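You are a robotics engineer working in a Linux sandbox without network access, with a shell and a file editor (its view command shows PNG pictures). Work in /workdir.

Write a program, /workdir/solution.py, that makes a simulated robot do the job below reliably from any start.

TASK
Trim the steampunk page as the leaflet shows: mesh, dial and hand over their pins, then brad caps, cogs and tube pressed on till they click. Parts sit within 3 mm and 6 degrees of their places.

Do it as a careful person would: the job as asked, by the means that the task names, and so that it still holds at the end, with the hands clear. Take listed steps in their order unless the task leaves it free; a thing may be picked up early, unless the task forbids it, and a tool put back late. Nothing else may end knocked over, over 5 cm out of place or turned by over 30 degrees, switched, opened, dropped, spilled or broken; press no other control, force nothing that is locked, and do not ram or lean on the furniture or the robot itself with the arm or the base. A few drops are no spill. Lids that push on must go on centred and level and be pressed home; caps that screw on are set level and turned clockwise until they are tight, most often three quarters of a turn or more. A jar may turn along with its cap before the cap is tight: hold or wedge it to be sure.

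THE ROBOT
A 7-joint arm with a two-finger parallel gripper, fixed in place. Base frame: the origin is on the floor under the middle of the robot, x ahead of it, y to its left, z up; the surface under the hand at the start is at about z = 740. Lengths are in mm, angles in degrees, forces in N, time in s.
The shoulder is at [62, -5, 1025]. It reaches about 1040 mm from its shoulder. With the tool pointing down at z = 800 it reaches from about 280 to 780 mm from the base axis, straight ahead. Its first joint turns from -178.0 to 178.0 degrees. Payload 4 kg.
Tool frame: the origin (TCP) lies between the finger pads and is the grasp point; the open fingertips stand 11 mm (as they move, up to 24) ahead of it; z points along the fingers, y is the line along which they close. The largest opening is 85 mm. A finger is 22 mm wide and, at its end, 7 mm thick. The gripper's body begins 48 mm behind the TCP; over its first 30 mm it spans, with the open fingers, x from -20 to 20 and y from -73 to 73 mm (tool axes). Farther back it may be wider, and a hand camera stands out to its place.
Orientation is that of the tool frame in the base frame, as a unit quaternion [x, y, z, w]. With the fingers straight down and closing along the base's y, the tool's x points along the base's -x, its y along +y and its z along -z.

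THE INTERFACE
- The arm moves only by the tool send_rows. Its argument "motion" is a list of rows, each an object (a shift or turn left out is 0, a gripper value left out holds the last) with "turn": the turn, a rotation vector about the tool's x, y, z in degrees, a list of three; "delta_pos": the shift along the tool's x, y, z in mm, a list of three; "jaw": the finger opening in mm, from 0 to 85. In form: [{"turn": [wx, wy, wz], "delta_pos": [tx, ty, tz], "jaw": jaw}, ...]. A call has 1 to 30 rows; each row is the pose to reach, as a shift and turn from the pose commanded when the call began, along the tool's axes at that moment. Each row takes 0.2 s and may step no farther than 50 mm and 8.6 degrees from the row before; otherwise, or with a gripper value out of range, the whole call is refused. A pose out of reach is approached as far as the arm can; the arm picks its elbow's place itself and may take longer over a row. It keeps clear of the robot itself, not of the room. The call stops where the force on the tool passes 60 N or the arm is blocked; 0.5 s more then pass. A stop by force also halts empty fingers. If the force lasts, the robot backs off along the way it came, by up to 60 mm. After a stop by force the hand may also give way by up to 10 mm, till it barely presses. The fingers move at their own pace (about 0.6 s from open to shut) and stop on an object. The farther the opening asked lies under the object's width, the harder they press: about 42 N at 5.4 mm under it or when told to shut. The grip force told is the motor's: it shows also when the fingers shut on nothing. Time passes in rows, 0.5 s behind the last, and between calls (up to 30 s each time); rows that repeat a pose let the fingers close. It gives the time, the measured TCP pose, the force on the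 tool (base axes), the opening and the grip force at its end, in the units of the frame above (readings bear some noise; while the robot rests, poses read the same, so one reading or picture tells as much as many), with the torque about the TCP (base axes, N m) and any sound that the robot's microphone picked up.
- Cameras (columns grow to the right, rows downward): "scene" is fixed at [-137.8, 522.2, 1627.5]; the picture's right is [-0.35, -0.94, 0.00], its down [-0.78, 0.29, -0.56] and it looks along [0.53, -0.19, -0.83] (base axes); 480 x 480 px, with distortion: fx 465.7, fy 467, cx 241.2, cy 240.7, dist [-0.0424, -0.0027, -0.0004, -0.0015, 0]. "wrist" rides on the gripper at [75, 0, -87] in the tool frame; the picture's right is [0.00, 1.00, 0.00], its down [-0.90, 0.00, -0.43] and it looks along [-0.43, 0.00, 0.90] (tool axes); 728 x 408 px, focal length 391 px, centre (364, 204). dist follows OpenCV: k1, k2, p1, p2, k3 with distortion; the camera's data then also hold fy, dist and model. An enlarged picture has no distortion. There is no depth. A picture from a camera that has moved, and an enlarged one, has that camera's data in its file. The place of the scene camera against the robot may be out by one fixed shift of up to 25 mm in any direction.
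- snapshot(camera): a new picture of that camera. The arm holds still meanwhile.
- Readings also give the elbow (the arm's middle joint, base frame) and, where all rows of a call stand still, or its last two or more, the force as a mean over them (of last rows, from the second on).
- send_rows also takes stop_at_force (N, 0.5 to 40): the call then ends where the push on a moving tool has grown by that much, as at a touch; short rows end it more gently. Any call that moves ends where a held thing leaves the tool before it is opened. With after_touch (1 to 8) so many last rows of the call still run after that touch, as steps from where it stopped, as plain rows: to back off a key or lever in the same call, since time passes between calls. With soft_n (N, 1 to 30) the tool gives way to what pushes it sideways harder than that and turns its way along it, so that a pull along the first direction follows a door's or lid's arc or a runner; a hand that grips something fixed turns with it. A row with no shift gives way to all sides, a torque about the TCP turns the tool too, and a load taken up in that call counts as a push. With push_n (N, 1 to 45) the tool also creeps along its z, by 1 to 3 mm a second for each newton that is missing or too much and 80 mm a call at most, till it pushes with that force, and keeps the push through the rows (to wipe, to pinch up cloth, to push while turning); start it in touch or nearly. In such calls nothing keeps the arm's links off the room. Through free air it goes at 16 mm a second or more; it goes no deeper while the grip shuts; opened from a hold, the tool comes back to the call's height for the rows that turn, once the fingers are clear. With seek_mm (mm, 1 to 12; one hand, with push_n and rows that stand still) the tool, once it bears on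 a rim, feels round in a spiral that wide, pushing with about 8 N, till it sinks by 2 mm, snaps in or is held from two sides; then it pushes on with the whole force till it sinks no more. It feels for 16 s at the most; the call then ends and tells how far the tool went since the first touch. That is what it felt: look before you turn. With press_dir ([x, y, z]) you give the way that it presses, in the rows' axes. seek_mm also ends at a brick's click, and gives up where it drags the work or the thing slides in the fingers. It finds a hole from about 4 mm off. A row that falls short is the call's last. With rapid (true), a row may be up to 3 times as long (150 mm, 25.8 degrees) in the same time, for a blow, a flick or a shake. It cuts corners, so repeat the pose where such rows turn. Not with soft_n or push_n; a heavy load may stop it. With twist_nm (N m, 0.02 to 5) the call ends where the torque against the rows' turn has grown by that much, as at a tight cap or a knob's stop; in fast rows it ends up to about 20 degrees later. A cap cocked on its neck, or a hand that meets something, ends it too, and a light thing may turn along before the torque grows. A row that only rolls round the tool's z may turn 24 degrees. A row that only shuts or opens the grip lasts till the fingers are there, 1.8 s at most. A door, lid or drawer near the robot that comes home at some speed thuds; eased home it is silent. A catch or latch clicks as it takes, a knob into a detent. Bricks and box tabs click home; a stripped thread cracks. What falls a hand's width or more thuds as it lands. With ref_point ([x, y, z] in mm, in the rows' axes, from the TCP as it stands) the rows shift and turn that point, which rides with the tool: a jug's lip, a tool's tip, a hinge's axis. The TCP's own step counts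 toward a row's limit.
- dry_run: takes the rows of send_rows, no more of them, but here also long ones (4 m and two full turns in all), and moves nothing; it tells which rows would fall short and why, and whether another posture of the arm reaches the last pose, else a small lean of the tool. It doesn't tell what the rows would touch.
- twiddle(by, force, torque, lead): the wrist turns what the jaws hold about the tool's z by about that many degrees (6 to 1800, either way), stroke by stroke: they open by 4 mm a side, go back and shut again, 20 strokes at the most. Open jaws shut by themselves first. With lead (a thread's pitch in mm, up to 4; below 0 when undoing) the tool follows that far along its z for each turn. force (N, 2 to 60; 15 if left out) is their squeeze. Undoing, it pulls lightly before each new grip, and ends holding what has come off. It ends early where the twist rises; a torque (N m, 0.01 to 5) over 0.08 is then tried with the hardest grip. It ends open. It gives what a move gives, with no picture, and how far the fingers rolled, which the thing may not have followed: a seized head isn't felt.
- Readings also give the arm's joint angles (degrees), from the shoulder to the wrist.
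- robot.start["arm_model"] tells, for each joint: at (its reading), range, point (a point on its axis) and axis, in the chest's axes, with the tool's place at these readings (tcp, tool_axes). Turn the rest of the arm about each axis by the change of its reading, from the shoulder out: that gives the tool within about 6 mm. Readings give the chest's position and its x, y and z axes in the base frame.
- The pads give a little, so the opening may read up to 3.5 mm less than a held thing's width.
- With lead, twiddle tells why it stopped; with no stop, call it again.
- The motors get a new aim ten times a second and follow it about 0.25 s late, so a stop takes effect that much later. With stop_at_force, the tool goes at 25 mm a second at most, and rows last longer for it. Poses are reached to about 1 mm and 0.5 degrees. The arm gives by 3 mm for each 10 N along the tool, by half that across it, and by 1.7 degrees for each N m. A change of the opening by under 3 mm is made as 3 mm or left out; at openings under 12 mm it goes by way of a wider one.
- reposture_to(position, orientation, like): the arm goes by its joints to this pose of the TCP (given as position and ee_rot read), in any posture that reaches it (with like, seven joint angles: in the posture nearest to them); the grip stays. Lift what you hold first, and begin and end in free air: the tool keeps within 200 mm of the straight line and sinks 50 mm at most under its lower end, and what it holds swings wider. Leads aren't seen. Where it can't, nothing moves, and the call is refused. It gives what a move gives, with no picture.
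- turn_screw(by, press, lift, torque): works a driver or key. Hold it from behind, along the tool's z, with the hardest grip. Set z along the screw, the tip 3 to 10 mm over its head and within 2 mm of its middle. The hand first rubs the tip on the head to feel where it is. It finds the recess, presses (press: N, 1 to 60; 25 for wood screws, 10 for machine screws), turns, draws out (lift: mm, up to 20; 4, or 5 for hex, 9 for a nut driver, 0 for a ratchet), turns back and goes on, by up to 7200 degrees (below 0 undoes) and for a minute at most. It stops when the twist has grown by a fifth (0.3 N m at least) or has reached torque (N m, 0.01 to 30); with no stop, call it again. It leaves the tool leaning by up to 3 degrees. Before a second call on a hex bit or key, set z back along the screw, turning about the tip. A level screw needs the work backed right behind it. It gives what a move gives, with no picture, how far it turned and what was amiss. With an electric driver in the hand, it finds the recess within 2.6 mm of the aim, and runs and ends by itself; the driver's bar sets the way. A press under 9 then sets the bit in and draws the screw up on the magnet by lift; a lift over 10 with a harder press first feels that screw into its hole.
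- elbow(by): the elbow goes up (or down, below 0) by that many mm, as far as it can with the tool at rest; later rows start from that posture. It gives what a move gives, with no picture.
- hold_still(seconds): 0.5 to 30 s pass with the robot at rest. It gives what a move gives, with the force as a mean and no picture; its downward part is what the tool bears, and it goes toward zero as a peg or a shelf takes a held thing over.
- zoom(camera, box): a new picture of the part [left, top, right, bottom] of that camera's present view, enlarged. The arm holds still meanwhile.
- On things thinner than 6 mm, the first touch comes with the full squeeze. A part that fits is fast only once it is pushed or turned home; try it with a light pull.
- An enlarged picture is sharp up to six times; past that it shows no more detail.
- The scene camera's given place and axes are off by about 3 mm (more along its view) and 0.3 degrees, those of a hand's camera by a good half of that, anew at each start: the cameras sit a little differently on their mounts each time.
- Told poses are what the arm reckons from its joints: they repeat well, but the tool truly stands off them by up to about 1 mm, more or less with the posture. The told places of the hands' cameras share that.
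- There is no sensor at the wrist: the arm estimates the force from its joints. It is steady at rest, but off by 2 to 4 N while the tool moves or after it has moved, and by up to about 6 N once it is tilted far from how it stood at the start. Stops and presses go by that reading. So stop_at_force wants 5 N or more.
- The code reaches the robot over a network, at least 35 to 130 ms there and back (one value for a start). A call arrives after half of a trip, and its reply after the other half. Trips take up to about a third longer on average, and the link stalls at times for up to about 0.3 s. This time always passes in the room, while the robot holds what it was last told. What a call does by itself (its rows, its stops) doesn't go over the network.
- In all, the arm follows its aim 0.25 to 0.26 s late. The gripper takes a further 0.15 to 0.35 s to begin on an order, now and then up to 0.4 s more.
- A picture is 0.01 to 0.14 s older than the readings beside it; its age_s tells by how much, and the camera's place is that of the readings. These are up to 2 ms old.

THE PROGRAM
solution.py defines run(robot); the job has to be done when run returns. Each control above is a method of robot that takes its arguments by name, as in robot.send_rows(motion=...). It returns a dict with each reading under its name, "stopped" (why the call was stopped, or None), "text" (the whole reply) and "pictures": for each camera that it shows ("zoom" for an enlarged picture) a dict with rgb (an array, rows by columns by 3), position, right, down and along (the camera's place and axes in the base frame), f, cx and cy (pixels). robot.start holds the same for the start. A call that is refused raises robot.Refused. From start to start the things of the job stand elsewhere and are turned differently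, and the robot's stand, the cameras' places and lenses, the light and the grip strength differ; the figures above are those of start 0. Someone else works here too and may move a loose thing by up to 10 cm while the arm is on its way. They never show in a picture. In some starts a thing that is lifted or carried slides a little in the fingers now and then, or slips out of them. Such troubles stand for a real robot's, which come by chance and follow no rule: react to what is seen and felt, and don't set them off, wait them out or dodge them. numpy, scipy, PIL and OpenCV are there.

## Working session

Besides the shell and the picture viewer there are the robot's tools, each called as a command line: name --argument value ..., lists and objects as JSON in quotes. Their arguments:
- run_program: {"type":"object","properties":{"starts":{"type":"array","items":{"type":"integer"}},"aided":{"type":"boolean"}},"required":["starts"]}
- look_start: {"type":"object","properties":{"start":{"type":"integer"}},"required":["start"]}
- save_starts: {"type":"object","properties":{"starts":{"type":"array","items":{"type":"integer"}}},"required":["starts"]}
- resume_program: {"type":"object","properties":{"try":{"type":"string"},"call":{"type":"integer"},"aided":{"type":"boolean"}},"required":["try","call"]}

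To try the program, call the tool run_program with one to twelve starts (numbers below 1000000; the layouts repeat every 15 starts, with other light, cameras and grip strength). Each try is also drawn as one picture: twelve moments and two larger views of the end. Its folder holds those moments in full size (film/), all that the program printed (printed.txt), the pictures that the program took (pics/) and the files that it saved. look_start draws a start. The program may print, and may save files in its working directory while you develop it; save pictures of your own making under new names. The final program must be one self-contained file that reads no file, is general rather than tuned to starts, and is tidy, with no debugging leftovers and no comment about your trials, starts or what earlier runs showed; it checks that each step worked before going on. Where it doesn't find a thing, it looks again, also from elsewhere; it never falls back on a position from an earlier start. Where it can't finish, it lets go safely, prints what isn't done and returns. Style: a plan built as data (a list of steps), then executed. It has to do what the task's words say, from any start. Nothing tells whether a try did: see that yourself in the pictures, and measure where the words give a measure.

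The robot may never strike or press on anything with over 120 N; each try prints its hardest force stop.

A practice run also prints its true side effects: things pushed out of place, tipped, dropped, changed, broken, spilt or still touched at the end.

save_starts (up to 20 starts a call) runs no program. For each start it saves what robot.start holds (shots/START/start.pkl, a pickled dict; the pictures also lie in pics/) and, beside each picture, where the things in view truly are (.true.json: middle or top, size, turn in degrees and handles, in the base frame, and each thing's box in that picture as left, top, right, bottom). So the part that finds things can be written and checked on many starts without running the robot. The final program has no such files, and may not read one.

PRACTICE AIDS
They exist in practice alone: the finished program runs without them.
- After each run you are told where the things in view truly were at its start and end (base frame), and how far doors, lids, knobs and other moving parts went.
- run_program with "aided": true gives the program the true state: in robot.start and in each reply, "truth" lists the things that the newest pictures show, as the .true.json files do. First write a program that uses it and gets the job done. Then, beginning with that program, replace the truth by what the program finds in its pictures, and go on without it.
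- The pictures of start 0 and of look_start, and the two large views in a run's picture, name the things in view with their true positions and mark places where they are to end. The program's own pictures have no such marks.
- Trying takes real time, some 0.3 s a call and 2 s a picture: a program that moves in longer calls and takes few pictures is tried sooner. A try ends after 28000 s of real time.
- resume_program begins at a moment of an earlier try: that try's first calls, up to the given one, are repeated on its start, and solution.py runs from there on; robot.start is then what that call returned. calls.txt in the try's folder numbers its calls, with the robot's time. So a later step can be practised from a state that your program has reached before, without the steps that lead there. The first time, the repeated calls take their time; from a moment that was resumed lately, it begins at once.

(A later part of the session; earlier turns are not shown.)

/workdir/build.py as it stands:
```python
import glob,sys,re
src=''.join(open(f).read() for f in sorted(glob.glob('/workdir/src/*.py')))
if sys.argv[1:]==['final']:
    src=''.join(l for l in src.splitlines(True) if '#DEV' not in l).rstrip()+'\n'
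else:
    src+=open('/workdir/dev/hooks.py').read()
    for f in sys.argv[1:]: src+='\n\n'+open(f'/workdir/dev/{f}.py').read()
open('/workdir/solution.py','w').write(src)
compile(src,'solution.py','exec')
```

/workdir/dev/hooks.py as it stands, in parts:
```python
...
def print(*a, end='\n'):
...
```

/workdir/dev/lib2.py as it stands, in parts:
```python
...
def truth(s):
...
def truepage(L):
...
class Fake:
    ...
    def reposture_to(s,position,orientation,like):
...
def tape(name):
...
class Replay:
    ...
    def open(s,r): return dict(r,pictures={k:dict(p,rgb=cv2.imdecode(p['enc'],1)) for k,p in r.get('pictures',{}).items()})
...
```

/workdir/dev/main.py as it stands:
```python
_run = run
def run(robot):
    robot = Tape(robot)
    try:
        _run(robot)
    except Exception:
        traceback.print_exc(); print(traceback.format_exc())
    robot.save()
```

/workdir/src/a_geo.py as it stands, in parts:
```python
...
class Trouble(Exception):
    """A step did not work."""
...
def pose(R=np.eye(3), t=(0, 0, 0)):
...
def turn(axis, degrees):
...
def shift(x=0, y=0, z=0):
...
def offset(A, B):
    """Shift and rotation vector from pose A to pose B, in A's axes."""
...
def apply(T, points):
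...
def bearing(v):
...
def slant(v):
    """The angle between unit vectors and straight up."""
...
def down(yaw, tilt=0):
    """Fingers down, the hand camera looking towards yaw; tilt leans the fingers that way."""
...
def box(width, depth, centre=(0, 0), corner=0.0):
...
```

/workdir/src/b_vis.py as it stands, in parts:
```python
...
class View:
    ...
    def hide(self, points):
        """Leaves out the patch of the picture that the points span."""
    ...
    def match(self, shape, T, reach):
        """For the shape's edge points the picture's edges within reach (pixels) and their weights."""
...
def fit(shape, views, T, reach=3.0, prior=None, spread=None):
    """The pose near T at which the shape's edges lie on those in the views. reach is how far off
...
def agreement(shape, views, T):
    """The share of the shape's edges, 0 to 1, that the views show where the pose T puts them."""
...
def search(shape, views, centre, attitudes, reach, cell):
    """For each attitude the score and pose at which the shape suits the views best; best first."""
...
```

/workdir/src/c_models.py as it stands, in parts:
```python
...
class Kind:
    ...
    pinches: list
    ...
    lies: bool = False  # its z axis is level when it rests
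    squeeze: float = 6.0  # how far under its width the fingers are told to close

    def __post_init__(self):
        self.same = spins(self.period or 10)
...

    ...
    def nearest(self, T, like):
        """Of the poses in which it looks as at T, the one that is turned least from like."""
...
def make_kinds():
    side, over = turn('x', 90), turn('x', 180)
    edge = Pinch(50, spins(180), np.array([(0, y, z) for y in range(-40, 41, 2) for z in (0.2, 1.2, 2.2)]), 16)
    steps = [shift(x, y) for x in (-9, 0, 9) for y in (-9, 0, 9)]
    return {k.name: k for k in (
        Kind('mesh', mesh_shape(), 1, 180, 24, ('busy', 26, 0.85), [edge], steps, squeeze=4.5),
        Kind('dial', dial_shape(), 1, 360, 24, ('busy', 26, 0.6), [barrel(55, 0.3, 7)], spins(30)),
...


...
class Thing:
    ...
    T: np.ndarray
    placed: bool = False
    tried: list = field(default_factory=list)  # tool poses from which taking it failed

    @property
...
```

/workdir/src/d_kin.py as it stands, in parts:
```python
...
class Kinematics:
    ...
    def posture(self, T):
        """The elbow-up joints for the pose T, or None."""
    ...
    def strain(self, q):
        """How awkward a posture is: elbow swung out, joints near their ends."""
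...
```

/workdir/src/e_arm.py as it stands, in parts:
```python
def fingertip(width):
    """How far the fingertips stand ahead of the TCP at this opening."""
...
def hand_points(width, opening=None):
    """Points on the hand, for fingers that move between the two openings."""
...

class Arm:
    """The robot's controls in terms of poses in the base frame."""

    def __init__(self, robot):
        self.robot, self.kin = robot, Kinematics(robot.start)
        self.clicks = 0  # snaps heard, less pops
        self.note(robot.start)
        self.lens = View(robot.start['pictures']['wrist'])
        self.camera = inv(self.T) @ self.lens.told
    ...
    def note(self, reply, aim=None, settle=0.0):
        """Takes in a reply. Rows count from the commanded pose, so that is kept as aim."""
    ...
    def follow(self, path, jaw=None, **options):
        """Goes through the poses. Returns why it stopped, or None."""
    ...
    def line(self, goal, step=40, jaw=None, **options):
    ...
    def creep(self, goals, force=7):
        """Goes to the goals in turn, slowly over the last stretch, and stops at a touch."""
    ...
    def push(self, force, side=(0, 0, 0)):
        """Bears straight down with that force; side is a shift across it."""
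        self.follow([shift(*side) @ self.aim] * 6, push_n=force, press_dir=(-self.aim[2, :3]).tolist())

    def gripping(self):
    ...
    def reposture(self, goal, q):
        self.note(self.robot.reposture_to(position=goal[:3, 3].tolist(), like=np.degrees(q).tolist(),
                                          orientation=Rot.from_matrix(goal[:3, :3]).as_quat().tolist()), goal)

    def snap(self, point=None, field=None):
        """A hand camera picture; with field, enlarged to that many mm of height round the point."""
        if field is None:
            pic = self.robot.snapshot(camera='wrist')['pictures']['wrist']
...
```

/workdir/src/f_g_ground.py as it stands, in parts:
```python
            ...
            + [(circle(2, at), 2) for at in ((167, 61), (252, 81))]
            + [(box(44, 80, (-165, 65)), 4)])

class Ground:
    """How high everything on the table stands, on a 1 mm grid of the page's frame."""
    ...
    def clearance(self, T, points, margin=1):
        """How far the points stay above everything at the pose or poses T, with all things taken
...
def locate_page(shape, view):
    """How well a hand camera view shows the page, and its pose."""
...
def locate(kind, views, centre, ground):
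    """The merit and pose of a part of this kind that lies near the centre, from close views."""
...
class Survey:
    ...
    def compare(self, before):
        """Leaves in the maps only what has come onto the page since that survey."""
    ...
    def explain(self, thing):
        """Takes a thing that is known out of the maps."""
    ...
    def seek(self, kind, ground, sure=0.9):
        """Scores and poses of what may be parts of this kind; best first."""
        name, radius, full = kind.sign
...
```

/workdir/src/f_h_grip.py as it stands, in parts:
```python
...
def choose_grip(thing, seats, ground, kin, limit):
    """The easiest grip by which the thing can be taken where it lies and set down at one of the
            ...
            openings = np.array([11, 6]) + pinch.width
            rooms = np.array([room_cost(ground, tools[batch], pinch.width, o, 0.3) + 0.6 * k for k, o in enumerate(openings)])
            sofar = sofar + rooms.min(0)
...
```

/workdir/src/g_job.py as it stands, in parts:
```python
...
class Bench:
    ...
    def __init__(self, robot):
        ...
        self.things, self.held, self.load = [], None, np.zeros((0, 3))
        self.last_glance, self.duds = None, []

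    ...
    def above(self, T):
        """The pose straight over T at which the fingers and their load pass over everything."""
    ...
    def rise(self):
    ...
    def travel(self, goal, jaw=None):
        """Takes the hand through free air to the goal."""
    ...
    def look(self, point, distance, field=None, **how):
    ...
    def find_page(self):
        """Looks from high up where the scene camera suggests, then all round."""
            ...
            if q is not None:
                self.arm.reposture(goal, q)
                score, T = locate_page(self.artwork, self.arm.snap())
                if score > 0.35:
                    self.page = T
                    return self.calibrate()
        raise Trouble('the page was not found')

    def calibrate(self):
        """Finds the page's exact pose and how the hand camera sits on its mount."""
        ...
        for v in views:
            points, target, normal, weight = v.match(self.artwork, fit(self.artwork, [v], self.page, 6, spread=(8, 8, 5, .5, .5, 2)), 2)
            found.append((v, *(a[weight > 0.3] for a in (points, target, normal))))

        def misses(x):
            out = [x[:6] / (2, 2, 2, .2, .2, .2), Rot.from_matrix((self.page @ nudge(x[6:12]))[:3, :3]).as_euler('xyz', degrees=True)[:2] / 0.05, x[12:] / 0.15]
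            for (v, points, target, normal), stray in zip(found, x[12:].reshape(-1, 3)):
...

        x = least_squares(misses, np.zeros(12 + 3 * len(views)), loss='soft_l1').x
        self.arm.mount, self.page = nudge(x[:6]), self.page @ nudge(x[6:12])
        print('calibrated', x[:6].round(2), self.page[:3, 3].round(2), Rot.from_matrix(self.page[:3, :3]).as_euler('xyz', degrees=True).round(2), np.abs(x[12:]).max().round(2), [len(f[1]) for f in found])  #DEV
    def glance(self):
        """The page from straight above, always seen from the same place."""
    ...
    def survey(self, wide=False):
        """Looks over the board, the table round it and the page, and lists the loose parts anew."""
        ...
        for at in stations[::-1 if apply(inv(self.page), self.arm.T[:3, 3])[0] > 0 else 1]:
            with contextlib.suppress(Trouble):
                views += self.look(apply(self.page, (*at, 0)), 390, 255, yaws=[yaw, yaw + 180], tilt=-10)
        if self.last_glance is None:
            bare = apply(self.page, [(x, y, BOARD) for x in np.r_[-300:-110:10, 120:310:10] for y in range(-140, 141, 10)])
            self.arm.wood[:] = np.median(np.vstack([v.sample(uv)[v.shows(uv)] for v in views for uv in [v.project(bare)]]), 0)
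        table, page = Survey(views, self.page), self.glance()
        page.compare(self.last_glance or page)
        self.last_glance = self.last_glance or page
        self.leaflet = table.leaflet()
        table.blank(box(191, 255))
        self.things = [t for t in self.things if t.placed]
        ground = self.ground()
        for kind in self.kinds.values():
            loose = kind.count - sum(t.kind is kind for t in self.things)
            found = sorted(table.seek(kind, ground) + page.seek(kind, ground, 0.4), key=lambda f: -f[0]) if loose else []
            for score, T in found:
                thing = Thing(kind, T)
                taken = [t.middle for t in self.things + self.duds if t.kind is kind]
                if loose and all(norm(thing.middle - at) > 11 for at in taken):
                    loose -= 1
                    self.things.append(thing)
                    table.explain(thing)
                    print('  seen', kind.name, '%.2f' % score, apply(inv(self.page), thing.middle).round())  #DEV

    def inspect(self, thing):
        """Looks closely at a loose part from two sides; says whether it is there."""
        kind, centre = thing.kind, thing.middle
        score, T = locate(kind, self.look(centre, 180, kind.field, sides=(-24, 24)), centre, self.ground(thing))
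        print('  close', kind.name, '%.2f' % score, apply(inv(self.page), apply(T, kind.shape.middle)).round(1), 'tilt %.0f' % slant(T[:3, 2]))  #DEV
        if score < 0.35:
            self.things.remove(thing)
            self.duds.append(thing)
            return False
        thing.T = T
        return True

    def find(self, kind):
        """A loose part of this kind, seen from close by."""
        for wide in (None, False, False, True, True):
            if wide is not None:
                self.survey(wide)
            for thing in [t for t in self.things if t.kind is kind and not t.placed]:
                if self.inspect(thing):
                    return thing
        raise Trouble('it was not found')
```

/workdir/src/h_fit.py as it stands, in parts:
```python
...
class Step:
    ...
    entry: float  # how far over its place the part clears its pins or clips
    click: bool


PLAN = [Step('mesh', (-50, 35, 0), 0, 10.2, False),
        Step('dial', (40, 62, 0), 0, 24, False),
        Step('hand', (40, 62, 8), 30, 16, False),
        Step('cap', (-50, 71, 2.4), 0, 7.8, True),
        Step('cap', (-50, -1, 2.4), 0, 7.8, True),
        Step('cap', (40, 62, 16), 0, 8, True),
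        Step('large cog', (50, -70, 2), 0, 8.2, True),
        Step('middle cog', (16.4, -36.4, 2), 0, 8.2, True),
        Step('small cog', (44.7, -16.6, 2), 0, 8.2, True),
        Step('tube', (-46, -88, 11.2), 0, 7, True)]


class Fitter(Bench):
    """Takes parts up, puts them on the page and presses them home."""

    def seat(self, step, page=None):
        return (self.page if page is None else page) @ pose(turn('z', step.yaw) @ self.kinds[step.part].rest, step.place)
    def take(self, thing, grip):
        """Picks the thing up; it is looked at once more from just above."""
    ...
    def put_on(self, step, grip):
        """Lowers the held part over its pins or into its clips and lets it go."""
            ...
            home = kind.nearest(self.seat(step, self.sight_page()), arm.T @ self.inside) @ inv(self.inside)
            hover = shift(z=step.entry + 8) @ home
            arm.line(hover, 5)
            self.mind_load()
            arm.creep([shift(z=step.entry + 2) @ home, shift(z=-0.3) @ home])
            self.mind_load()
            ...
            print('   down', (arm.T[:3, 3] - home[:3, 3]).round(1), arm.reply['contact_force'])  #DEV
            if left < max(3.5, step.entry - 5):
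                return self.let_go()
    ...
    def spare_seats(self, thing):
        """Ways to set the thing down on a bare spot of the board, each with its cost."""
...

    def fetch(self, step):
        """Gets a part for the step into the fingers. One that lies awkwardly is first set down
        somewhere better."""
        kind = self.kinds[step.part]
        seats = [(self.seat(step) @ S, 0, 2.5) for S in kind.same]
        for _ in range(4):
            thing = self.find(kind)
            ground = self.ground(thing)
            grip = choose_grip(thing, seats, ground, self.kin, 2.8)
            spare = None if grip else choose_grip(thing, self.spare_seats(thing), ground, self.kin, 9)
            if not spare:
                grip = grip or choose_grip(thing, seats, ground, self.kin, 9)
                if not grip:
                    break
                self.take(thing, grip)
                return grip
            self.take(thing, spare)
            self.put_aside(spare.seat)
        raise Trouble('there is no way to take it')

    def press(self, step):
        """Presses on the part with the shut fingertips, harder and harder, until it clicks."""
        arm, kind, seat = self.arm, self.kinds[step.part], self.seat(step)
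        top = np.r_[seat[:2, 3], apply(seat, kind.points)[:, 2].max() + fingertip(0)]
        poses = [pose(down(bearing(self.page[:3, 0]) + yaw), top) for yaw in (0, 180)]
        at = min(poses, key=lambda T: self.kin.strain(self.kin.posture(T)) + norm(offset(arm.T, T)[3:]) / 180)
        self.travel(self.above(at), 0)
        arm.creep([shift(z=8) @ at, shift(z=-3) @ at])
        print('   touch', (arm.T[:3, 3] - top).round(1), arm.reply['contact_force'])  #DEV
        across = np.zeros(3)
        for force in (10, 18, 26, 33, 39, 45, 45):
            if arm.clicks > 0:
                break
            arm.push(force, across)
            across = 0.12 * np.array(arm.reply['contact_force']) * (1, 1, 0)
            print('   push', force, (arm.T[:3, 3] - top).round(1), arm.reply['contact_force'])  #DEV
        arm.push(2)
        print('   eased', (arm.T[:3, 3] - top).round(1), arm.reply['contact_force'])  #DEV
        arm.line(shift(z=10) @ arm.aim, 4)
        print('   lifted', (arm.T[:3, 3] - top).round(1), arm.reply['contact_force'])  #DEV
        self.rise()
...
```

```bash
cd /workdir; cat > dev/u3.py <<'E'
exec(open('/workdir/dev/lib2.py').read())
for n in (0,2):
    st,log=tape('013_start%d'%n)
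    last={}
    for i,(nm,kw,r) in enumerate(log):
        if isinstance(r,dict) and r.get('truth'):
            for t in r['truth']:
                if any(k in t['name'] for k in ('watch','board','patch')) and i>140:
                    x=(tuple(t['centre']),t.get('yaw'),t.get('tilt'))
                    if x!=last.get(t['name']): print(n,i,r.get('t'),nm,[k for k in kw if k!='motion'],t['name'],x,r.get('position')); last[t['name']]=x
E
OMP_NUM_THREADS=1 python dev/u3.py | cut -c1-250
```

```text
0 141 284.6 elbow ['by'] stiffened mesh patch ((367.0, 474.0, 754.0), -45.0, 0) [450.6, 428.7, 819.8]
0 141 284.6 elbow ['by'] pocket watch dial ((455.0, 434.0, 757.0), -45.0, 0) [450.6, 428.7, 819.8]
0 141 284.6 elbow ['by'] red watch hand ((459.0, 426.0, 799.0), -17.0, 0) [450.6, 428.7, 819.8]
0 141 284.6 elbow ['by'] mesh-printed board page ((378.0, 414.0, 763.0), -45.0, 0) [450.6, 428.7, 819.8]
0 141 284.6 elbow ['by'] page project board ((378.0, 414.0, 748.0), -45.0, 0) [450.6, 428.7, 819.8]
0 142 286.6 send_rows ['stop_at_force'] red watch hand ((460.0, 426.0, 793.0), -17.0, 0) [450.8, 428.8, 813.7]
0 145 287.8 send_rows [] red watch hand ((458.0, 426.0, 789.0), -15.0, 1) [449.6, 428.7, 809.8]
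0 146 292.5 send_rows ['stop_at_force'] red watch hand ((459.0, 427.0, 765.0), -16.0, 0) [449.8, 429.1, 786.0]
0 173 331.5 send_rows [] stiffened mesh patch ((367.0, 475.0, 754.0), -45.0, 0) [393.3, 499.3, 779.1]
0 173 331.5 send_rows [] red watch hand ((459.0, 427.0, 765.0), -13.0, 0) [393.3, 499.3, 779.1]
0 182 345.3 send_rows ['push_n', 'press_dir'] red watch hand ((459.0, 428.0, 765.0), -13.0, 0) [393.6, 499.7, 791.6]
0 183 347.1 send_rows ['push_n', 'press_dir'] stiffened mesh patch ((368.0, 475.0, 754.0), -45.0, 0) [393.9, 499.8, 790.5]
0 231 422.8 send_rows ['stop_at_force'] pocket watch dial ((455.0, 435.0, 757.0), -45.0, 0) [343.2, 448.5, 792.2]
0 312 573.6 send_rows ['stop_at_force'] pocket watch dial ((455.0, 434.0, 757.0), -45.0, 0) [450.6, 429.4, 795.8]
0 323 589.7 send_rows ['push_n', 'press_dir'] pocket watch dial ((455.0, 435.0, 757.0), -45.0, 0) [451.1, 429.8, 804.8]
0 531 875.8 send_rows ['push_n', 'press_dir'] mesh-printed board page ((379.0, 414.0, 763.0), -45.0, 0) [364.6, 328.6, 792.4]
0 1008 1485.8 send_rows ['push_n', 'press_dir'] pocket watch dial ((456.0, 435.0, 757.0), -45.0, 0) [399.0, 370.5, 793.6]
0 1012 1492.9 send_rows ['push_n', 'press_dir'] pocket watch dial ((455.0, 434.0, 757.0), -45.0, 0) [397.1, 368.4, 792.9]
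0 1012 1492.9 send_rows ['push_n', 'press_dir'] mesh-printed board page ((378.0, 414.0, 763.0), -45.0, 0) [397.1, 368.4, 792.9]
0 1050 1559.2 send_rows ['push_n', 'press_dir'] mesh-printed board page ((379.0, 414.0, 763.0), -45.0, 0) [284.5, 384.9, 794.0]
0 1051 1561.0 send_rows ['push_n', 'press_dir'] pocket watch dial ((456.0, 434.0, 757.0), -45.0, 0) [283.7, 383.5, 794.5]
2 141 281.8 send_rows [] stiffened mesh patch ((454.0, 309.0, 750.0), -56.0, 0) [630.3, 348.9, 781.8]
2 141 281.8 send_rows [] pocket watch dial ((421.0, 470.0, 757.0), -45.0, 0) [630.3, 348.9, 781.8]
2 141 281.8 send_rows [] red watch hand ((638.0, 354.0, 761.0), 32.0, 0) [630.3, 348.9, 781.8]
2 141 281.8 send_rows [] mesh-printed board page ((343.0, 449.0, 763.0), -45.0, 0) [630.3, 348.9, 781.8]
2 141 281.8 send_rows [] page project board ((343.0, 449.0, 748.0), -45.0, 0) [630.3, 348.9, 781.8]
2 142 283.1 send_rows [] red watch hand ((637.0, 354.0, 799.0), 32.0, 0) [630.3, 348.9, 819.9]
2 143 285.7 send_rows [] red watch hand ((424.0, 462.0, 799.0), -15.0, 0) [415.3, 464.8, 819.4]
2 144 287.7 send_rows ['stop_at_force'] red watch hand ((423.0, 461.0, 793.0), -15.0, 0) [414.7, 464.0, 813.7]
2 145 None zoom ['camera', 'box'] red watch hand ((423.0, 462.0, 793.0), -15.0, 0) None
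2 147 288.9 send_rows [] red watch hand ((424.0, 462.0, 790.0), -15.0, 0) [415.7, 464.7, 810.4]
2 148 293.7 send_rows ['stop_at_force'] red watch hand ((424.0, 462.0, 765.0), -15.0, 0) [415.9, 464.5, 785.9]
2 166 322.5 send_rows [] red watch hand ((424.0, 462.0, 765.0), -14.0, 0) [370.7, 297.5, 774.6]
2 175 339.2 send_rows ['stop_at_force'] red watch hand ((424.0, 463.0, 765.0), -11.0, 0) [359.1, 534.2, 782.0]
2 422 767.2 send_rows ['push_n', 'press_dir'] pocket watch dial ((421.0, 470.0, 757.0), -46.0, 0) [248.9, 420.1, 794.1]
```

```bash
cd /workdir; cp -r src src_bak_013; python - <<'E'
import re
def sub(f,a,b,n=1):
    s=open('src/'+f).read(); assert s.count(a)>=1,(f,a); assert n==0 or s.count(a)==n,(f,a,s.count(a)); open('src/'+f,'w').write(s.replace(a,b))
# rails
sub('f_g_ground.py',"[(box(44, 80, (-165, 65)), 4)]","[(box(36, 6, (-165, y)), 4) for y in (43, 87)]")
# mesh grip
sub('c_models.py',"for z in (0.2, 1.2, 2.2)]), 16)","for z in (-1.5, 0, 1.5)]), 16)")
sub('c_models.py',"steps, squeeze=4.5)","steps, squeeze=4.5, scrape=2.0)")
sub('c_models.py',"""told to close
""","""told to close
    scrape: float = 0.0  # how much deeper the fingertips may go, since it is so thin
""")
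sub('f_h_grip.py',"pinch.width, o, 0.3) + 0.6 * k","pinch.width, o, 0.3 - kind.scrape) + 0.6 * k")
# calibration
sub('g_job.py',"""                    self.page = T
                    return self.calibrate()
""","""                    self.page = T
                    with contextlib.suppress(Trouble):
                        return self.calibrate()
""")
sub('g_job.py',"""            points, target, normal, weight = v.match(self.artwork, fit(self.artwork, [v], self.page, 6, spread=(8, 8, 5, .5, .5, 2)), 2)
            found.append((v, *(a[weight > 0.3] for a in (points, target, normal))))
""","""            score, T = search(self.artwork, [v], self.page[:3, 3], [self.page[:3, :3] @ turn('z', a) for a in (-1, 0, 1)], 20, 1.0)[0]
            T = fit(self.artwork, [v], T, 4, spread=(8, 8, 5, .5, .5, 2))
            if agreement(self.artwork, [v], T) > 0.55:
                points, target, normal, weight = v.match(self.artwork, T, 2)
                found.append((v, *(a[weight > 0.3] for a in (points, target, normal))))
""")
sub('g_job.py',"x[:6] / (2, 2, 2, .2, .2, .2)","x[:6] / (2, 2, 3, .2, .2, .2)")
sub('g_job.py',"""np.zeros(12 + 3 * len(views)), loss='soft_l1').x
""","""np.zeros(12 + 3 * len(found)), loss='soft_l1').x
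        if len(found) < 4 or np.abs(x[12:]).max() > 2:
            raise Trouble('the views of the page do not agree')
""")
sub('g_job.py',"""                self.arm.reposture(goal, q)
                score, T = locate_page(self.artwork, self.arm.snap())
                if score > 0.35:
                    self.page = T
                    with contextlib.suppress(Trouble):
                        return self.calibrate()
""","""                with contextlib.suppress(Trouble):
                    self.arm.reposture(goal, q)
                    score, T = locate_page(self.artwork, self.arm.snap())
                    if score > 0.35:
                        self.page = T
                        return self.calibrate()
""")
sub('e_arm.py',"""        self.note(self.robot.reposture_to(position=goal[:3, 3].tolist(), like=np.degrees(q).tolist(),
                                          orientation=Rot.from_matrix(goal[:3, :3]).as_quat().tolist()), goal)
""","""        try:
            self.note(self.robot.reposture_to(position=goal[:3, 3].tolist(), like=np.degrees(q).tolist(),
                                              orientation=Rot.from_matrix(goal[:3, :3]).as_quat().tolist()), goal)
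        except self.robot.Refused as refusal:
            raise Trouble('the arm cannot get there') from refusal
""")
# survey
s=open('src/g_job.py').read()
a=s.index("        self.things = [t for t in self.things if t.placed]"); 
s=s[:a]+'''        self.things = [t for t in self.things if t.placed]
        ground, hunches = self.ground(), []
        for kind in self.kinds.values():
            found = table.seek(kind, ground) + page.seek(kind, ground, 0.4) if self.lacks(kind) else []
            found = [(score - 0.3 * sum(d.kind is kind and norm(d.middle - thing.middle) < 11 for d in self.duds), thing)
                     for score, thing in found]
            for score, thing in sorted(found, key=lambda f: -f[0]):
                if score < 0.3:
                    hunches.append((score, thing))
                elif self.admit(thing, [t for t in self.things if t.kind is kind]):
                    table.explain(thing)
                    page.explain(thing)
                    print('  seen', kind.name, '%.2f' % score, apply(inv(self.page), thing.middle).round())  #DEV
        for score, thing in sorted(hunches, key=lambda f: -f[0]):
            if self.admit(thing, [t for t in self.things if not t.placed or t.kind is thing.kind]): print('  hunch', thing.kind.name, '%.2f' % score, apply(inv(self.page), thing.middle).round())  #DEV
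            self.admit(thing, [t for t in self.things if not t.placed or t.kind is thing.kind])

    def lacks(self, kind):
        return sum(t.kind is kind for t in self.things) < kind.count

    def admit(self, thing, rivals):
        """Lists the thing if one of its kind is lacking and none of the rivals lies there."""
        free = all(norm(thing.middle - t.middle) > 0.5 * max(22, t.kind.shape.radius, thing.kind.shape.radius) for t in rivals)
        if free and self.lacks(thing.kind):
            self.things.append(thing)
        return thing in self.things

    def pair(self, point, field):
        """Two close views of the point from different sides; each time from another quarter."""
        yaws = bearing(point) + np.arange(60, 301, 30)
        if self.last_pair and norm(self.last_pair[0] - point) < 11:
            with contextlib.suppress(Trouble):
                return self.look(point, 180, field, sides=(-24, 24), yaws=yaws[np.abs(wrap(yaws - self.last_pair[1])) > 50])
        return self.look(point, 180, field, sides=(-24, 24))

    def inspect(self, thing):
        """Looks closely at a loose part from two sides; says whether it is there."""
        kind, centre = thing.kind, thing.middle
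        score, T = locate(kind, self.look(centre, 180, kind.field, sides=(-24, 24)), centre, self.ground(thing))
        print('  close', kind.name, '%.2f' % score, apply(inv(self.page), apply(T, kind.shape.middle)).round(1), 'tilt %.0f' % slant(T[:3, 2]))  #DEV
        if score < 0.35:
            self.things.remove(thing)
            self.duds.append(thing)
            return False
        thing.T = T
        return True

    def find(self, kind):
        """A loose part of this kind, seen from close by; one that lies on the page comes first."""
        for wide in (False, False, False, True, True, True):
            if wide or any(map(self.lacks, self.kinds.values())):
                self.survey(wide)
            loose = [t for t in self.things if t.kind is kind and not t.placed]
            for thing in sorted(loose, key=lambda t: not self.on_page(t))[:1]:
                if self.inspect(thing):
                    return thing
        raise Trouble('it was not found')

    def on_page(self, thing):
        return (np.abs(apply(inv(self.page), thing.middle)[:2]) < (108, 140)).all()


'''
open('src/g_job.py','w').write(s)
E
grep -n "apart" src/f_g_ground.py
```

```text
209:        apart = []
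211:            if all(norm(apply(T, kind.shape.middle) - apply(U, kind.shape.middle)) > 1.3 * kind.shape.radius for _, U in apart):
212:                apart.append((score, T))
213:        return apart
```

```bash
cd /workdir; python - <<'E'
def sub(f,a,b,n=1):
    s=open('src/'+f).read(); assert s.count(a)>=1,(f,a); assert n==0 or s.count(a)==n,(f,a,s.count(a)); open('src/'+f,'w').write(s.replace(a,b))
s=open('src/g_job.py').read()
a=s.index("    def pair("); b=s.index("    def find(self")
s=s[:a]+'''    def close_ups(self, point, field):
        """Yields two close views of the point from different sides, then two more from another quarter."""
        yield self.look(point, 180, field, sides=(-24, 24))
        now = bearing(-self.arm.T[:3, 0])
        with contextlib.suppress(Trouble):
            yield self.look(point, 180, field, sides=(-24, 24), yaws=now + np.arange(60, 301, 30))

    def inspect(self, thing):
        """Looks closely at a loose part; says whether it is there."""
        kind, centre = thing.kind, thing.middle
        for views in self.close_ups(centre, kind.field):
            score, T = locate(kind, views, centre, self.ground(thing))
            print('  close', kind.name, '%.2f' % score, apply(inv(self.page), apply(T, kind.shape.middle)).round(1), 'tilt %.0f' % slant(T[:3, 2]))  #DEV
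            if score > 0.35:
                thing.T = T
                return True
        self.things.remove(thing)
        self.duds.append(thing)
        return False

'''+s[b:]
open('src/g_job.py','w').write(s)
sub('f_g_ground.py',"""            if all(norm(apply(T, kind.shape.middle) - apply(U, kind.shape.middle)) > 1.3 * kind.shape.radius for _, U in apart):
                apart.append((score, T))
""","""            thing = Thing(kind, T)
            if all(norm(thing.middle - other.middle) > 1.3 * kind.shape.radius for _, other in apart):
                apart.append((score, thing))
""")
sub('f_g_ground.py',"Scores and poses of what may be parts of this kind; best first.","What may be parts of this kind, each with its score; best first.")
sub('c_models.py',"""    placed: bool = False
""","""    placed: bool = False
    clicked: bool = False
""")
s=open('src/h_fit.py').read()
a=s.index("PLAN = ["); b=s.index("class Fitter")
s=s[:a]+'''HAND = Step('hand', (40, 62, 8), 30, 16, False)
PLAN = [Step('mesh', (-50, 35, 0), 0, 10.2, False),
        Step('dial', (40, 62, 0), 0, 24, False),
        HAND,
        Step('cap', (-50, 71, 2.4), 0, 7.8, True),
        Step('cap', (-50, -1, 2.4), 0, 7.8, True),
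        HAND,  # it turns freely on its pin, so it is made sure of again before its cap goes on
        Step('cap', (40, 62, 16), 0, 8, True),
        Step('large cog', (50, -70, 2), 0, 8.2, True),
        Step('middle cog', (16.4, -36.4, 2), 0, 8.2, True),
        Step('small cog', (44.7, -16.6, 2), 0, 8.2, True),
        Step('tube', (-46, -88, 11.2), 0, 7, True)]


'''+s[b:]
a=s.index("    def fetch(")
s=s[:a]+'''    def fetch(self, step):
        """Gets a part for the step into the fingers. One that lies awkwardly is first set down
        somewhere better."""
        kind = self.kinds[step.part]
        seats = [(self.seat(step) @ S, 0, 2.5 + kind.scrape) for S in kind.same]
        for _ in range(4):
            thing = self.find(kind)
            ground = self.ground(thing)
            grip = choose_grip(thing, seats, ground, self.kin, 5)
            spare = None if grip else choose_grip(thing, self.spare_seats(thing), ground, self.kin, 9)
            if not spare:
                grip = grip or choose_grip(thing, seats, ground, self.kin, 9)
                if not grip:
                    break
                self.take(thing, grip)
                return grip
            self.take(thing, spare)
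            self.put_aside(spare.seat)
        raise Trouble('there is no way to take it')

    def press(self, step):
        """Presses on the part with the shut fingertips, harder and harder, until it clicks."""
        arm, kind, seat = self.arm, self.kinds[step.part], self.seat(step)
        top = np.r_[seat[:2, 3], apply(seat, kind.points)[:, 2].max() + fingertip(0)]
        poses = [pose(down(bearing(self.page[:3, 0]) + yaw), top) for yaw in (0, 180)]
        at = min(poses, key=lambda T: self.kin.strain(self.kin.posture(T)) + norm(offset(arm.T, T)[3:]) / 180)
        self.travel(self.above(at), 0)
        arm.creep([shift(z=8) @ at, shift(z=-3) @ at])
        print('   touch', (arm.T[:3, 3] - top).round(1), arm.reply['contact_force'])  #DEV
        across = np.zeros(3)
        for force in (10, 18, 26, 33, 39, 45, 50, 55):
            if arm.clicks > 0:
                break
            arm.push(force, across)
            across = 0.12 * np.array(arm.reply['contact_force']) * (1, 1, 0)
            print('   push', force, (arm.T[:3, 3] - top).round(1), arm.reply['contact_force'])  #DEV
        arm.push(2)
        print('   eased', (arm.T[:3, 3] - top).round(1), arm.reply['contact_force'])  #DEV
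        arm.line(shift(z=10) @ arm.aim, 4)
        self.rise()

    def sits(self, step, thing, mm, degrees):
        """Looks whether the thing is at its place within these limits."""
        kind, seat = thing.kind, self.seat(step)
        for views in self.close_ups(apply(seat, kind.shape.middle), max(100, kind.field)):
            page = fit(self.artwork, views, self.page, 1.6, spread=(1, 1, 0.3, 0.02, 0.02, 0.1))
            for other, view in itertools.product(self.things, views):
                if other.placed and other.T[2, 3] > seat[2, 3] + 1 and other is not thing and norm(other.middle - thing.middle) < 40:
                    view.hide(apply(other.T, other.kind.points))
            seat = self.seat(step, page)
            found = [(bonus, fit(kind.shape, views, shift(z=z) @ seat @ S, 2.5))
                     for z in (0, 2) for bonus, S in [(kind.trust, np.eye(4))] + [(0, S) for S in kind.twins]]
            bonus, T = max(found, key=lambda f: f[0] + agreement(kind.shape, views, f[1]))
            thing.T = T = kind.nearest(T, seat)
            off = T[:3, 3] - seat[:3, 3]
            print('   check %.2f' % agreement(kind.shape, views, T), off.round(1), offset(seat, T)[3:].round(1), offset(self.page, page)[:3].round(1), np.round(sorted(agreement(kind.shape, views, f[1]) for f in found if norm(offset(T, kind.nearest(f[1], T))) > 5)[-1:], 2))  #DEV
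            if agreement(kind.shape, views, T) > 0.4 and max(norm(off[:2]), abs(off[2]) - 0.7) < mm and norm(offset(seat, T)[3:]) < degrees:
                return True
        return False

    def do(self, step):
        """Does what is still to be done of the step, and checks it."""
        if step not in self.fitted:
            grip = self.fetch(step)
            thing, self.arm.clicks = self.held, 0
            self.put_on(step, grip)
            self.fitted[step], thing.placed, thing.clicked = thing, True, self.arm.clicks > 0
        thing = self.fitted[step]
        if not thing.clicked and not self.sits(step, thing, 2.2, step.play):
            del self.fitted[step]
            thing.placed = False
            raise Trouble('it does not sit right')
        if step.click and not thing.clicked:
            self.arm.clicks = 0
            self.press(step)
            thing.clicked = self.arm.clicks > 0
            if not thing.clicked:
                raise Trouble('it did not click home')
        self.duds = []
        if not any(self.on_page(t) for t in self.things if not t.placed):
            self.last_glance = self.glance()

    def insist(self, step):
        """Does the step, and after a mishap starts it again from how things then lie."""
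        for tries_left in reversed(range(7)):
            try:
                return self.do(step)
            except Trouble as trouble:
                print('TROUBLE', trouble)  #DEV
                self.make_safe()
                if not tries_left:
                    raise Trouble(f'{step.part}: {trouble}') from trouble


def run(robot):
    fitter, left = Fitter(robot), list(dict.fromkeys(PLAN))
    try:
        fitter.find_page()
        for step in PLAN:
            print('==', step.part, fitter.arm.reply['t'], round(time.process_time()))  #DEV
            fitter.insist(step)
    except (Trouble, robot.Refused) as trouble:
        print('Stopped:', trouble)
    print('== final', fitter.arm.reply['t'])  #DEV
    with contextlib.suppress(Trouble, robot.Refused):
        fitter.make_safe()
        for step, thing in fitter.fitted.items():
            if thing.clicked == step.click and fitter.sits(step, thing, 3, 6):
                left.remove(step)
        fitter.glance()
    print('Not done: ' + ', '.join(step.part for step in left) if left else 'The page is trimmed.')
'''
open('src/h_fit.py','w').write(s)
sub('h_fit.py',"""    click: bool
""","""    play: float  # by how many degrees it may be askew before it is taken up again
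    click: bool
""")
s=open('src/h_fit.py').read()
for a,b in (("30, 16, False","30, 16, 3.5, False"),("10.2, False","10.2, 4.5, False"),("24, False","24, 4.5, False"),("7.8, True","7.8, 9, True"),("0, 8, True","0, 8, 9, True"),("8.2, True","8.2, 4.5, True"),("0, 7, True","0, 7, 6, True")):
    assert a in s; s=s.replace(a,b)
open('src/h_fit.py','w').write(s)
sub('h_fit.py','''    def seat(self''','''    def __init__(self, robot):
        super().__init__(robot)
        self.fitted = {}  # the part that has been put on for each step

    def seat(self''')
sub('c_models.py',"""    scrape: float""","""    trust: float = 0.0  # by how much a twin has to agree better before it is believed
    scrape: float""")
sub('c_models.py',"squeeze=4.5, scrape=2.0","squeeze=4.5, trust=0.04, scrape=2.0")
sub('h_fit.py',"""            hover = shift(z=step.entry + 8) @ home
""","""            hover = shift(z=step.entry + 8) @ home
            short = np.clip(0.5 - self.ground().clearance(home, hand_points(arm.width), -1), -0.3, 4.5)
""")
sub('h_fit.py',"shift(z=-0.3) @ home])","shift(z=short) @ home])")
sub('h_fit.py',"left < max(3.5, step.entry - 5)","left < max(3.5, step.entry - 5, short + 1.5)")
sub('e_arm.py',"""        self.follow([shift(*side) @ self.aim] * 6, push_n=force, press_dir=(-self.aim[2, :3]).tolist())
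""","""        self.follow([shift(*side) @ self.aim] * 6, push_n=force, press_dir=(-self.aim[2, :3]).tolist())
""")
E
grep -n "def note" -A16 src/e_arm.py | head -5; sed -n 1,12p src/h_fit.py; cat dev/t15.py
```

```text
38:    def note(self, reply, aim=None, settle=0.0):
39-        """Takes in a reply. Rows count from the commanded pose, so that is kept as aim."""
40-        self.reply = reply
41-        self.T = pose(Rot.from_quat(reply['ee_rot']).as_matrix(), reply['position'])
42-        self.q = np.radians(reply['joint angles'])
# ---------------------------------------------------------------- fitting the parts

@dataclass(eq=False)
class Step:
    part: str
    place: tuple  # on the page
    yaw: float
    entry: float  # how far over its place the part clears its pins or clips
    play: float  # by how many degrees it may be askew before it is taken up again
    click: bool


exec(open('/workdir/dev/lib2.py').read())
K=make_kinds()
SE={'mesh':((-50,35,0),0),'dial':((40,62,0),0),'hand':((40,62,8),30),'cap':((-50,71,2.4),0),'large cog':((50,-70,2),0),'middle cog':((16.4,-36.4,2),0),'small cog':((44.7,-16.6,2),0),'tube':((-46,-88,9),0)}
if not os.path.exists('dev/things.pkl'):
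    D=dataset(); res={**pickle.load(open('dev/res_0.pkl','rb')),**pickle.load(open('dev/res_1.pkl','rb'))}; out={}
    for n,d in D.items():
        out[n]=(d['page'],[(kname(a),res[n,i]) for i,(a,t,vs) in enumerate(d['close']) if (n,i) in res])
    pickle.dump(out,open('dev/things.pkl','wb'))
TH=pickle.load(open('dev/things.pkl','rb'))
for n in list(TH)[int(sys.argv[1])::2]:
    page,L=TH[n]; things=[Thing(K[k],T) for k,T in L]; kin=Fake(n%15).k; print('==',n)
    for t in things:
        if sys.argv[2:] and t.kind.name.split()[0] not in sys.argv[2:]: continue
        g=Ground(page,[(-330,240),(330,240)],[u for u in things if u is not t]); p,y=SE[t.kind.name]
        seat=page@pose(turn('z',y)@t.kind.rest,p); t0=time.time(); print('%-10s'%t.kind.name,end='')
        choose_grip(t,[(seat@S,0,2.5) for S in t.kind.same],g,kin); print('\033[F',end='') if 0 else None
        print('      %.1fs'%(time.time()-t0),flush=True)
```

```bash
cd /workdir; python - <<'E'
def sub(f,a,b,n=1):
    s=open('src/'+f).read(); assert s.count(a)>=1,(f,a); assert n==0 or s.count(a)==n,(f,a,s.count(a)); open('src/'+f,'w').write(s.replace(a,b))
sub('e_arm.py',"""push_n=force, press_dir=(-self.aim[2, :3]).tolist())
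""","""push_n=min(force, 45), press_dir=(-self.aim[2, :3]).tolist())
        if force > 45:
            self.follow([shift(z=(45 - force) * YIELD) @ self.aim] * 4)
""")
sub('e_arm.py',"class Arm:","YIELD = 0.4  # mm that the arm gives for each newton\n\n\nclass Arm:")
sub('g_job.py',"self.last_glance, self.duds = None, []","self.glances, self.duds = [], []")
sub('g_job.py',"if self.last_glance is None:","if not self.glances:")
sub('g_job.py',"""        page.compare(self.last_glance or page)
        self.last_glance = self.last_glance or page
""","""        self.glances = self.glances or [page]
        page.compare(self.glances[0 if wide else -1])
""")
sub('g_job.py',"""        ground, hunches = self.ground(), []
""","""        for thing in self.things if wide else []:
            page.explain(thing)
        ground, hunches = self.ground(), []
""")
sub('h_fit.py',"self.last_glance = self.glance()","self.glances[1:] = [self.glance()]")
s=open('src/h_fit.py').read()
a=s.index("\n\ndef run(")
s=s[:a]+'''
    def wind_up(self):
        """Checks all that was fitted and takes the hand away. Returns the steps that are done."""
        done = []
        with contextlib.suppress(Trouble, self.robot.Refused):
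            if self.page is not None:
                self.make_safe()
                for step, thing in self.fitted.items():
                    if thing.clicked == step.click and self.sits(step, thing, 3, 6):
                        done.append(step)
                self.glance()
        return done


def run(robot):
    fitter = Fitter(robot)
    try:
        fitter.find_page()
        for step in PLAN:
            print('==', step.part, fitter.arm.reply['t'], round(time.process_time()))  #DEV
            fitter.insist(step)
    except (Trouble, robot.Refused) as trouble:
        print('Stopped:', trouble)
    print('== final', fitter.arm.reply['t'], round(time.process_time()))  #DEV
    done = fitter.wind_up()
    left = [step.part for step in dict.fromkeys(PLAN) if step not in done]
    print('Not done: ' + ', '.join(left) if left else 'The page is trimmed.')
'''
open('src/h_fit.py','w').write(s)
E
cat > dev/u4.py <<'E'
exec(open('/workdir/dev/lib2.py').read())
K=make_kinds(); page=truepage(truth(0)); kin=Fake(0).k; k=K['mesh']
g=Ground(page,[(-330,240),(330,240)]); seat=page@shift(-50,35,0)
for p in ((-165,65,4),(-172,65,4),(180,-20,-4),(-50,35,0),(-200,-200,-13)):
    t0=time.time(); choose_grip(Thing(k,page@shift(*p)),[(seat@S,0,4.5) for S in k.same],g,kin,5); print(time.time()-t0)
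print(k.pinches[0].contact.mean(0))
E
OMP_NUM_THREADS=1 python dev/u4.py
```

```text
   grip cost 1.79 (np.float64(0.0), np.float64(0.0), np.int64(61), array([ 0.  ,  0.  , -4.29]), np.float32(3.7), np.float32(-4.3))
0.6522548198699951
   grip cost 1.79 (np.float64(0.0), np.float64(0.0), np.int64(61), array([ 0.  ,  0.  , -4.29]), np.float32(3.7), np.float32(-4.3))
0.3774547576904297
   grip cost 2.65 (np.float64(0.0), np.float64(0.0), np.int64(61), array([ 0.  ,  0.  , -1.49]), np.float32(-1.5), np.float32(-1.5))
0.22358179092407227
   grip cost 2.65 (np.float64(0.0), np.float64(0.0), np.int64(61), array([ 0.  ,  0.  , -1.49]), np.float32(-1.5), np.float32(-1.5))
0.22745656967163086
   grip cost 2.65 (np.float64(0.0), np.float64(0.0), np.int64(61), array([ 0.  ,  0.  , -1.49]), np.float32(-1.5), np.float32(-1.5))
0.2115182876586914
[0. 0. 0.]
```

```bash
cd /workdir; sed -i 's/0, 2.5 + kind.scrape) for S/0, 3.5) for S/' src/h_fit.py; python build.py main; cat dev/main.py | wc -l
```

```text
8
```

run_program --starts '[1,11,5,13]' --aided true

```text
start 1: the program ran to its end; ended at 733 s after 416 calls; force stops 0; side effects: none; picture: runs/014_start1/film.png
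truly, at the start (base frame, mm): stiffened mesh patch middle [272.0, 682.0, 758.0], turned -45.0 degrees; pocket watch dial middle [548.0, 509.0, 753.0], turned 146.0 degrees; red watch hand middle [598.0, 428.0, 753.0], turned 91.0 degrees; silver brad cap middle [168.0, 516.0, 755.0], turned 55.0 degrees; silver brad cap middle [447.0, 287.0, 755.0], turned -113.0 degrees; silver brad cap middle [482.0, 225.0, 755.0], turned -132.0 degrees; large page cog middle [377.0, 320.0, 756.0], turned -92.0 degrees; middle page cog middle [132.0, 581.0, 756.0], turned 102.0 degrees; small page cog middle [251.0, 393.0, 752.0], turned -142.0 degrees; teal glitter tube middle [209.0, 741.0, 756.0], turned -137.0 degrees; mesh-printed board page middle [343.0, 520.0, 763.0], turned -45.0 degrees; page project board middle [343.0, 520.0, 748.0], turned -45.0 degrees
truly, at the end (base frame, mm): stiffened mesh patch middle [333.0, 581.0, 754.0], turned 135.0 degrees; pocket watch dial middle [420.0, 541.0, 757.0], turned -45.0 degrees; red watch hand middle [424.0, 534.0, 765.0], turned -14.0 degrees; silver brad cap middle [358.0, 606.0, 761.0], turned -5.0 degrees; silver brad cap middle [415.0, 536.0, 775.0], turned -161.0 degrees; silver brad cap middle [307.0, 555.0, 761.0], turned -180.0 degrees; large page cog middle [329.0, 435.0, 762.0], turned -105.0 degrees; middle page cog middle [329.0, 483.0, 762.0], turned -45.0 degrees; small page cog middle [363.0, 477.0, 762.0], turned 114.0 degrees; teal glitter tube middle [249.0, 491.0, 764.0], turned -45.0 degrees; mesh-printed board page middle [343.0, 520.0, 763.0], turned -45.0 degrees; page project board middle [343.0, 520.0, 748.0], turned -45.0 degrees; page leaflet middle [547.0, 795.0, 873.0], turned -46.0 degrees

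start 11: the program ran to its end; ended at 1035 s after 572 calls; force stops 0; side effects: none; picture: runs/014_start11/film.png
truly, at the start (base frame, mm): stiffened mesh patch middle [525.0, 240.0, 758.0], turned -90.0 degrees; pocket watch dial middle [573.0, -217.0, 753.0], turned 157.0 degrees; red watch hand middle [619.0, 90.0, 745.0], turned -67.0 degrees; silver brad cap middle [477.0, -41.0, 755.0], turned 100.0 degrees; silver brad cap middle [284.0, -51.0, 747.0], turned 75.0 degrees; silver brad cap middle [301.0, 32.0, 746.0], turned 57.0 degrees; large page cog middle [434.0, 398.0, 753.0], turned -9.0 degrees; middle page cog middle [368.0, 357.0, 756.0], turned 87.0 degrees; small page cog middle [303.0, 343.0, 752.0], turned 104.0 degrees; teal glitter tube middle [603.0, 359.0, 756.0], turned 53.0 degrees; mesh-printed board page middle [460.0, 75.0, 763.0], turned -90.0 degrees; page project board middle [460.0, 75.0, 748.0], turned -90.0 degrees; page leaflet middle [787.0, 74.0, 873.0], turned -80.0 degrees
truly, at the end (base frame, mm): stiffened mesh patch middle [495.0, 125.0, 754.0], turned -90.0 degrees; pocket watch dial middle [530.0, 35.0, 757.0], turned -90.0 degrees; red watch hand middle [569.0, -75.0, 754.0], turned -25.0 degrees; silver brad cap middle [477.0, -41.0, 755.0], turned 100.0 degrees; silver brad cap middle [284.0, -51.0, 747.0], turned 75.0 degrees; silver brad cap middle [301.0, 32.0, 746.0], turned 57.0 degrees; large page cog middle [434.0, 398.0, 753.0], turned -9.0 degrees; middle page cog middle [368.0, 357.0, 756.0], turned 87.0 degrees; small page cog middle [303.0, 343.0, 752.0], turned 104.0 degrees; teal glitter tube middle [603.0, 359.0, 756.0], turned 53.0 degrees; mesh-printed board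 page middle [460.0, 75.0, 763.0], turned -90.0 degrees; page project board middle [460.0, 75.0, 748.0], turned -90.0 degrees; page leaflet middle [787.0, 74.0, 873.0], turned -80.0 degrees

start 5: the program ran to its end; ended at 1021 s after 570 calls; force stops 0; side effects: none; picture: runs/014_start5/film.png
truly, at the start (base frame, mm): stiffened mesh patch middle [308.0, 647.0, 758.0], turned -45.0 degrees; pocket watch dial middle [607.0, 392.0, 753.0], turned 102.0 degrees; red watch hand middle [612.0, 468.0, 745.0], turned -40.0 degrees; silver brad cap middle [530.0, 210.0, 755.0], turned 95.0 degrees; silver brad cap middle [491.0, 195.0, 755.0], turned 126.0 degrees; silver brad cap middle [433.0, 311.0, 755.0], turned -141.0 degrees; large page cog middle [176.0, 665.0, 756.0], turned -110.0 degrees; middle page cog middle [133.0, 510.0, 753.0], turned 15.0 degrees; small page cog middle [57.0, 613.0, 752.0], turned -172.0 degrees; teal glitter tube middle [282.0, 812.0, 747.0], turned 148.0 degrees; mesh-printed board page middle [378.0, 484.0, 763.0], turned -45.0 degrees; page project board middle [378.0, 484.0, 748.0], turned -45.0 degrees
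truly, at the end (base frame, mm): stiffened mesh patch middle [368.0, 544.0, 754.0], turned 135.0 degrees; pocket watch dial middle [455.0, 505.0, 757.0], turned -45.0 degrees; red watch hand middle [555.0, 364.0, 754.0], turned 14.0 degrees; silver brad cap middle [530.0, 210.0, 755.0], turned 95.0 degrees; silver brad cap middle [491.0, 195.0, 755.0], turned 126.0 degrees; silver brad cap middle [433.0, 311.0, 755.0], turned -141.0 degrees; large page cog middle [176.0, 665.0, 756.0], turned -110.0 degrees; middle page cog middle [133.0, 510.0, 753.0], turned 15.0 degrees; small page cog middle [57.0, 613.0, 752.0], turned -172.0 degrees; teal glitter tube middle [282.0, 812.0, 747.0], turned 148.0 degrees; mesh-printed board page middle [378.0, 484.0, 763.0], turned -45.0 degrees; page project board middle [378.0, 484.0, 748.0], turned -45.0 degrees; page leaflet middle [639.0, 683.0, 873.0], turned -28.0 degrees

start 13: the program ran to its end; ended at 760 s after 443 calls; force stops 0; side effects: none; picture: runs/014_start13/film.png
truly, at the start (base frame, mm): stiffened mesh patch middle [237.0, 718.0, 758.0], turned -45.0 degrees; pocket watch dial middle [509.0, 454.0, 753.0], turned 36.0 degrees; red watch hand middle [604.0, 473.0, 744.0], turned -57.0 degrees; silver brad cap middle [402.0, 296.0, 755.0], turned -166.0 degrees; silver brad cap middle [407.0, 465.0, 755.0], turned -155.0 degrees; silver brad cap middle [192.0, 438.0, 746.0], turned 146.0 degrees; large page cog middle [90.0, 557.0, 754.0], turned 62.0 degrees; middle page cog middle [134.0, 663.0, 756.0], turned 81.0 degrees; small page cog middle [149.0, 598.0, 756.0], turned -67.0 degrees; teal glitter tube middle [107.0, 824.0, 747.0], turned 62.0 degrees; mesh-printed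 board page middle [308.0, 555.0, 763.0], turned -45.0 degrees; page project board middle [308.0, 555.0, 748.0], turned -45.0 degrees
truly, at the end (base frame, mm): stiffened mesh patch middle [297.0, 616.0, 754.0], turned -45.0 degrees; pocket watch dial middle [385.0, 576.0, 757.0], turned -45.0 degrees; red watch hand middle [389.0, 569.0, 765.0], turned -17.0 degrees; silver brad cap middle [380.0, 571.0, 775.0], turned -160.0 degrees; silver brad cap middle [323.0, 641.0, 761.0], turned 135.0 degrees; silver brad cap middle [272.0, 590.0, 761.0], turned 96.0 degrees; large page cog middle [293.0, 471.0, 762.0], turned 15.0 degrees; middle page cog middle [294.0, 518.0, 762.0], turned -45.0 degrees; small page cog middle [328.0, 512.0, 762.0], turned 154.0 degrees; teal glitter tube middle [213.0, 526.0, 764.0], turned -45.0 degrees; mesh-printed board page middle [308.0, 556.0, 763.0], turned -45.0 degrees; page project board middle [308.0, 555.0, 748.0], turned -45.0 degrees; page leaflet middle [592.0, 733.0, 873.0], turned -38.0 degrees
```

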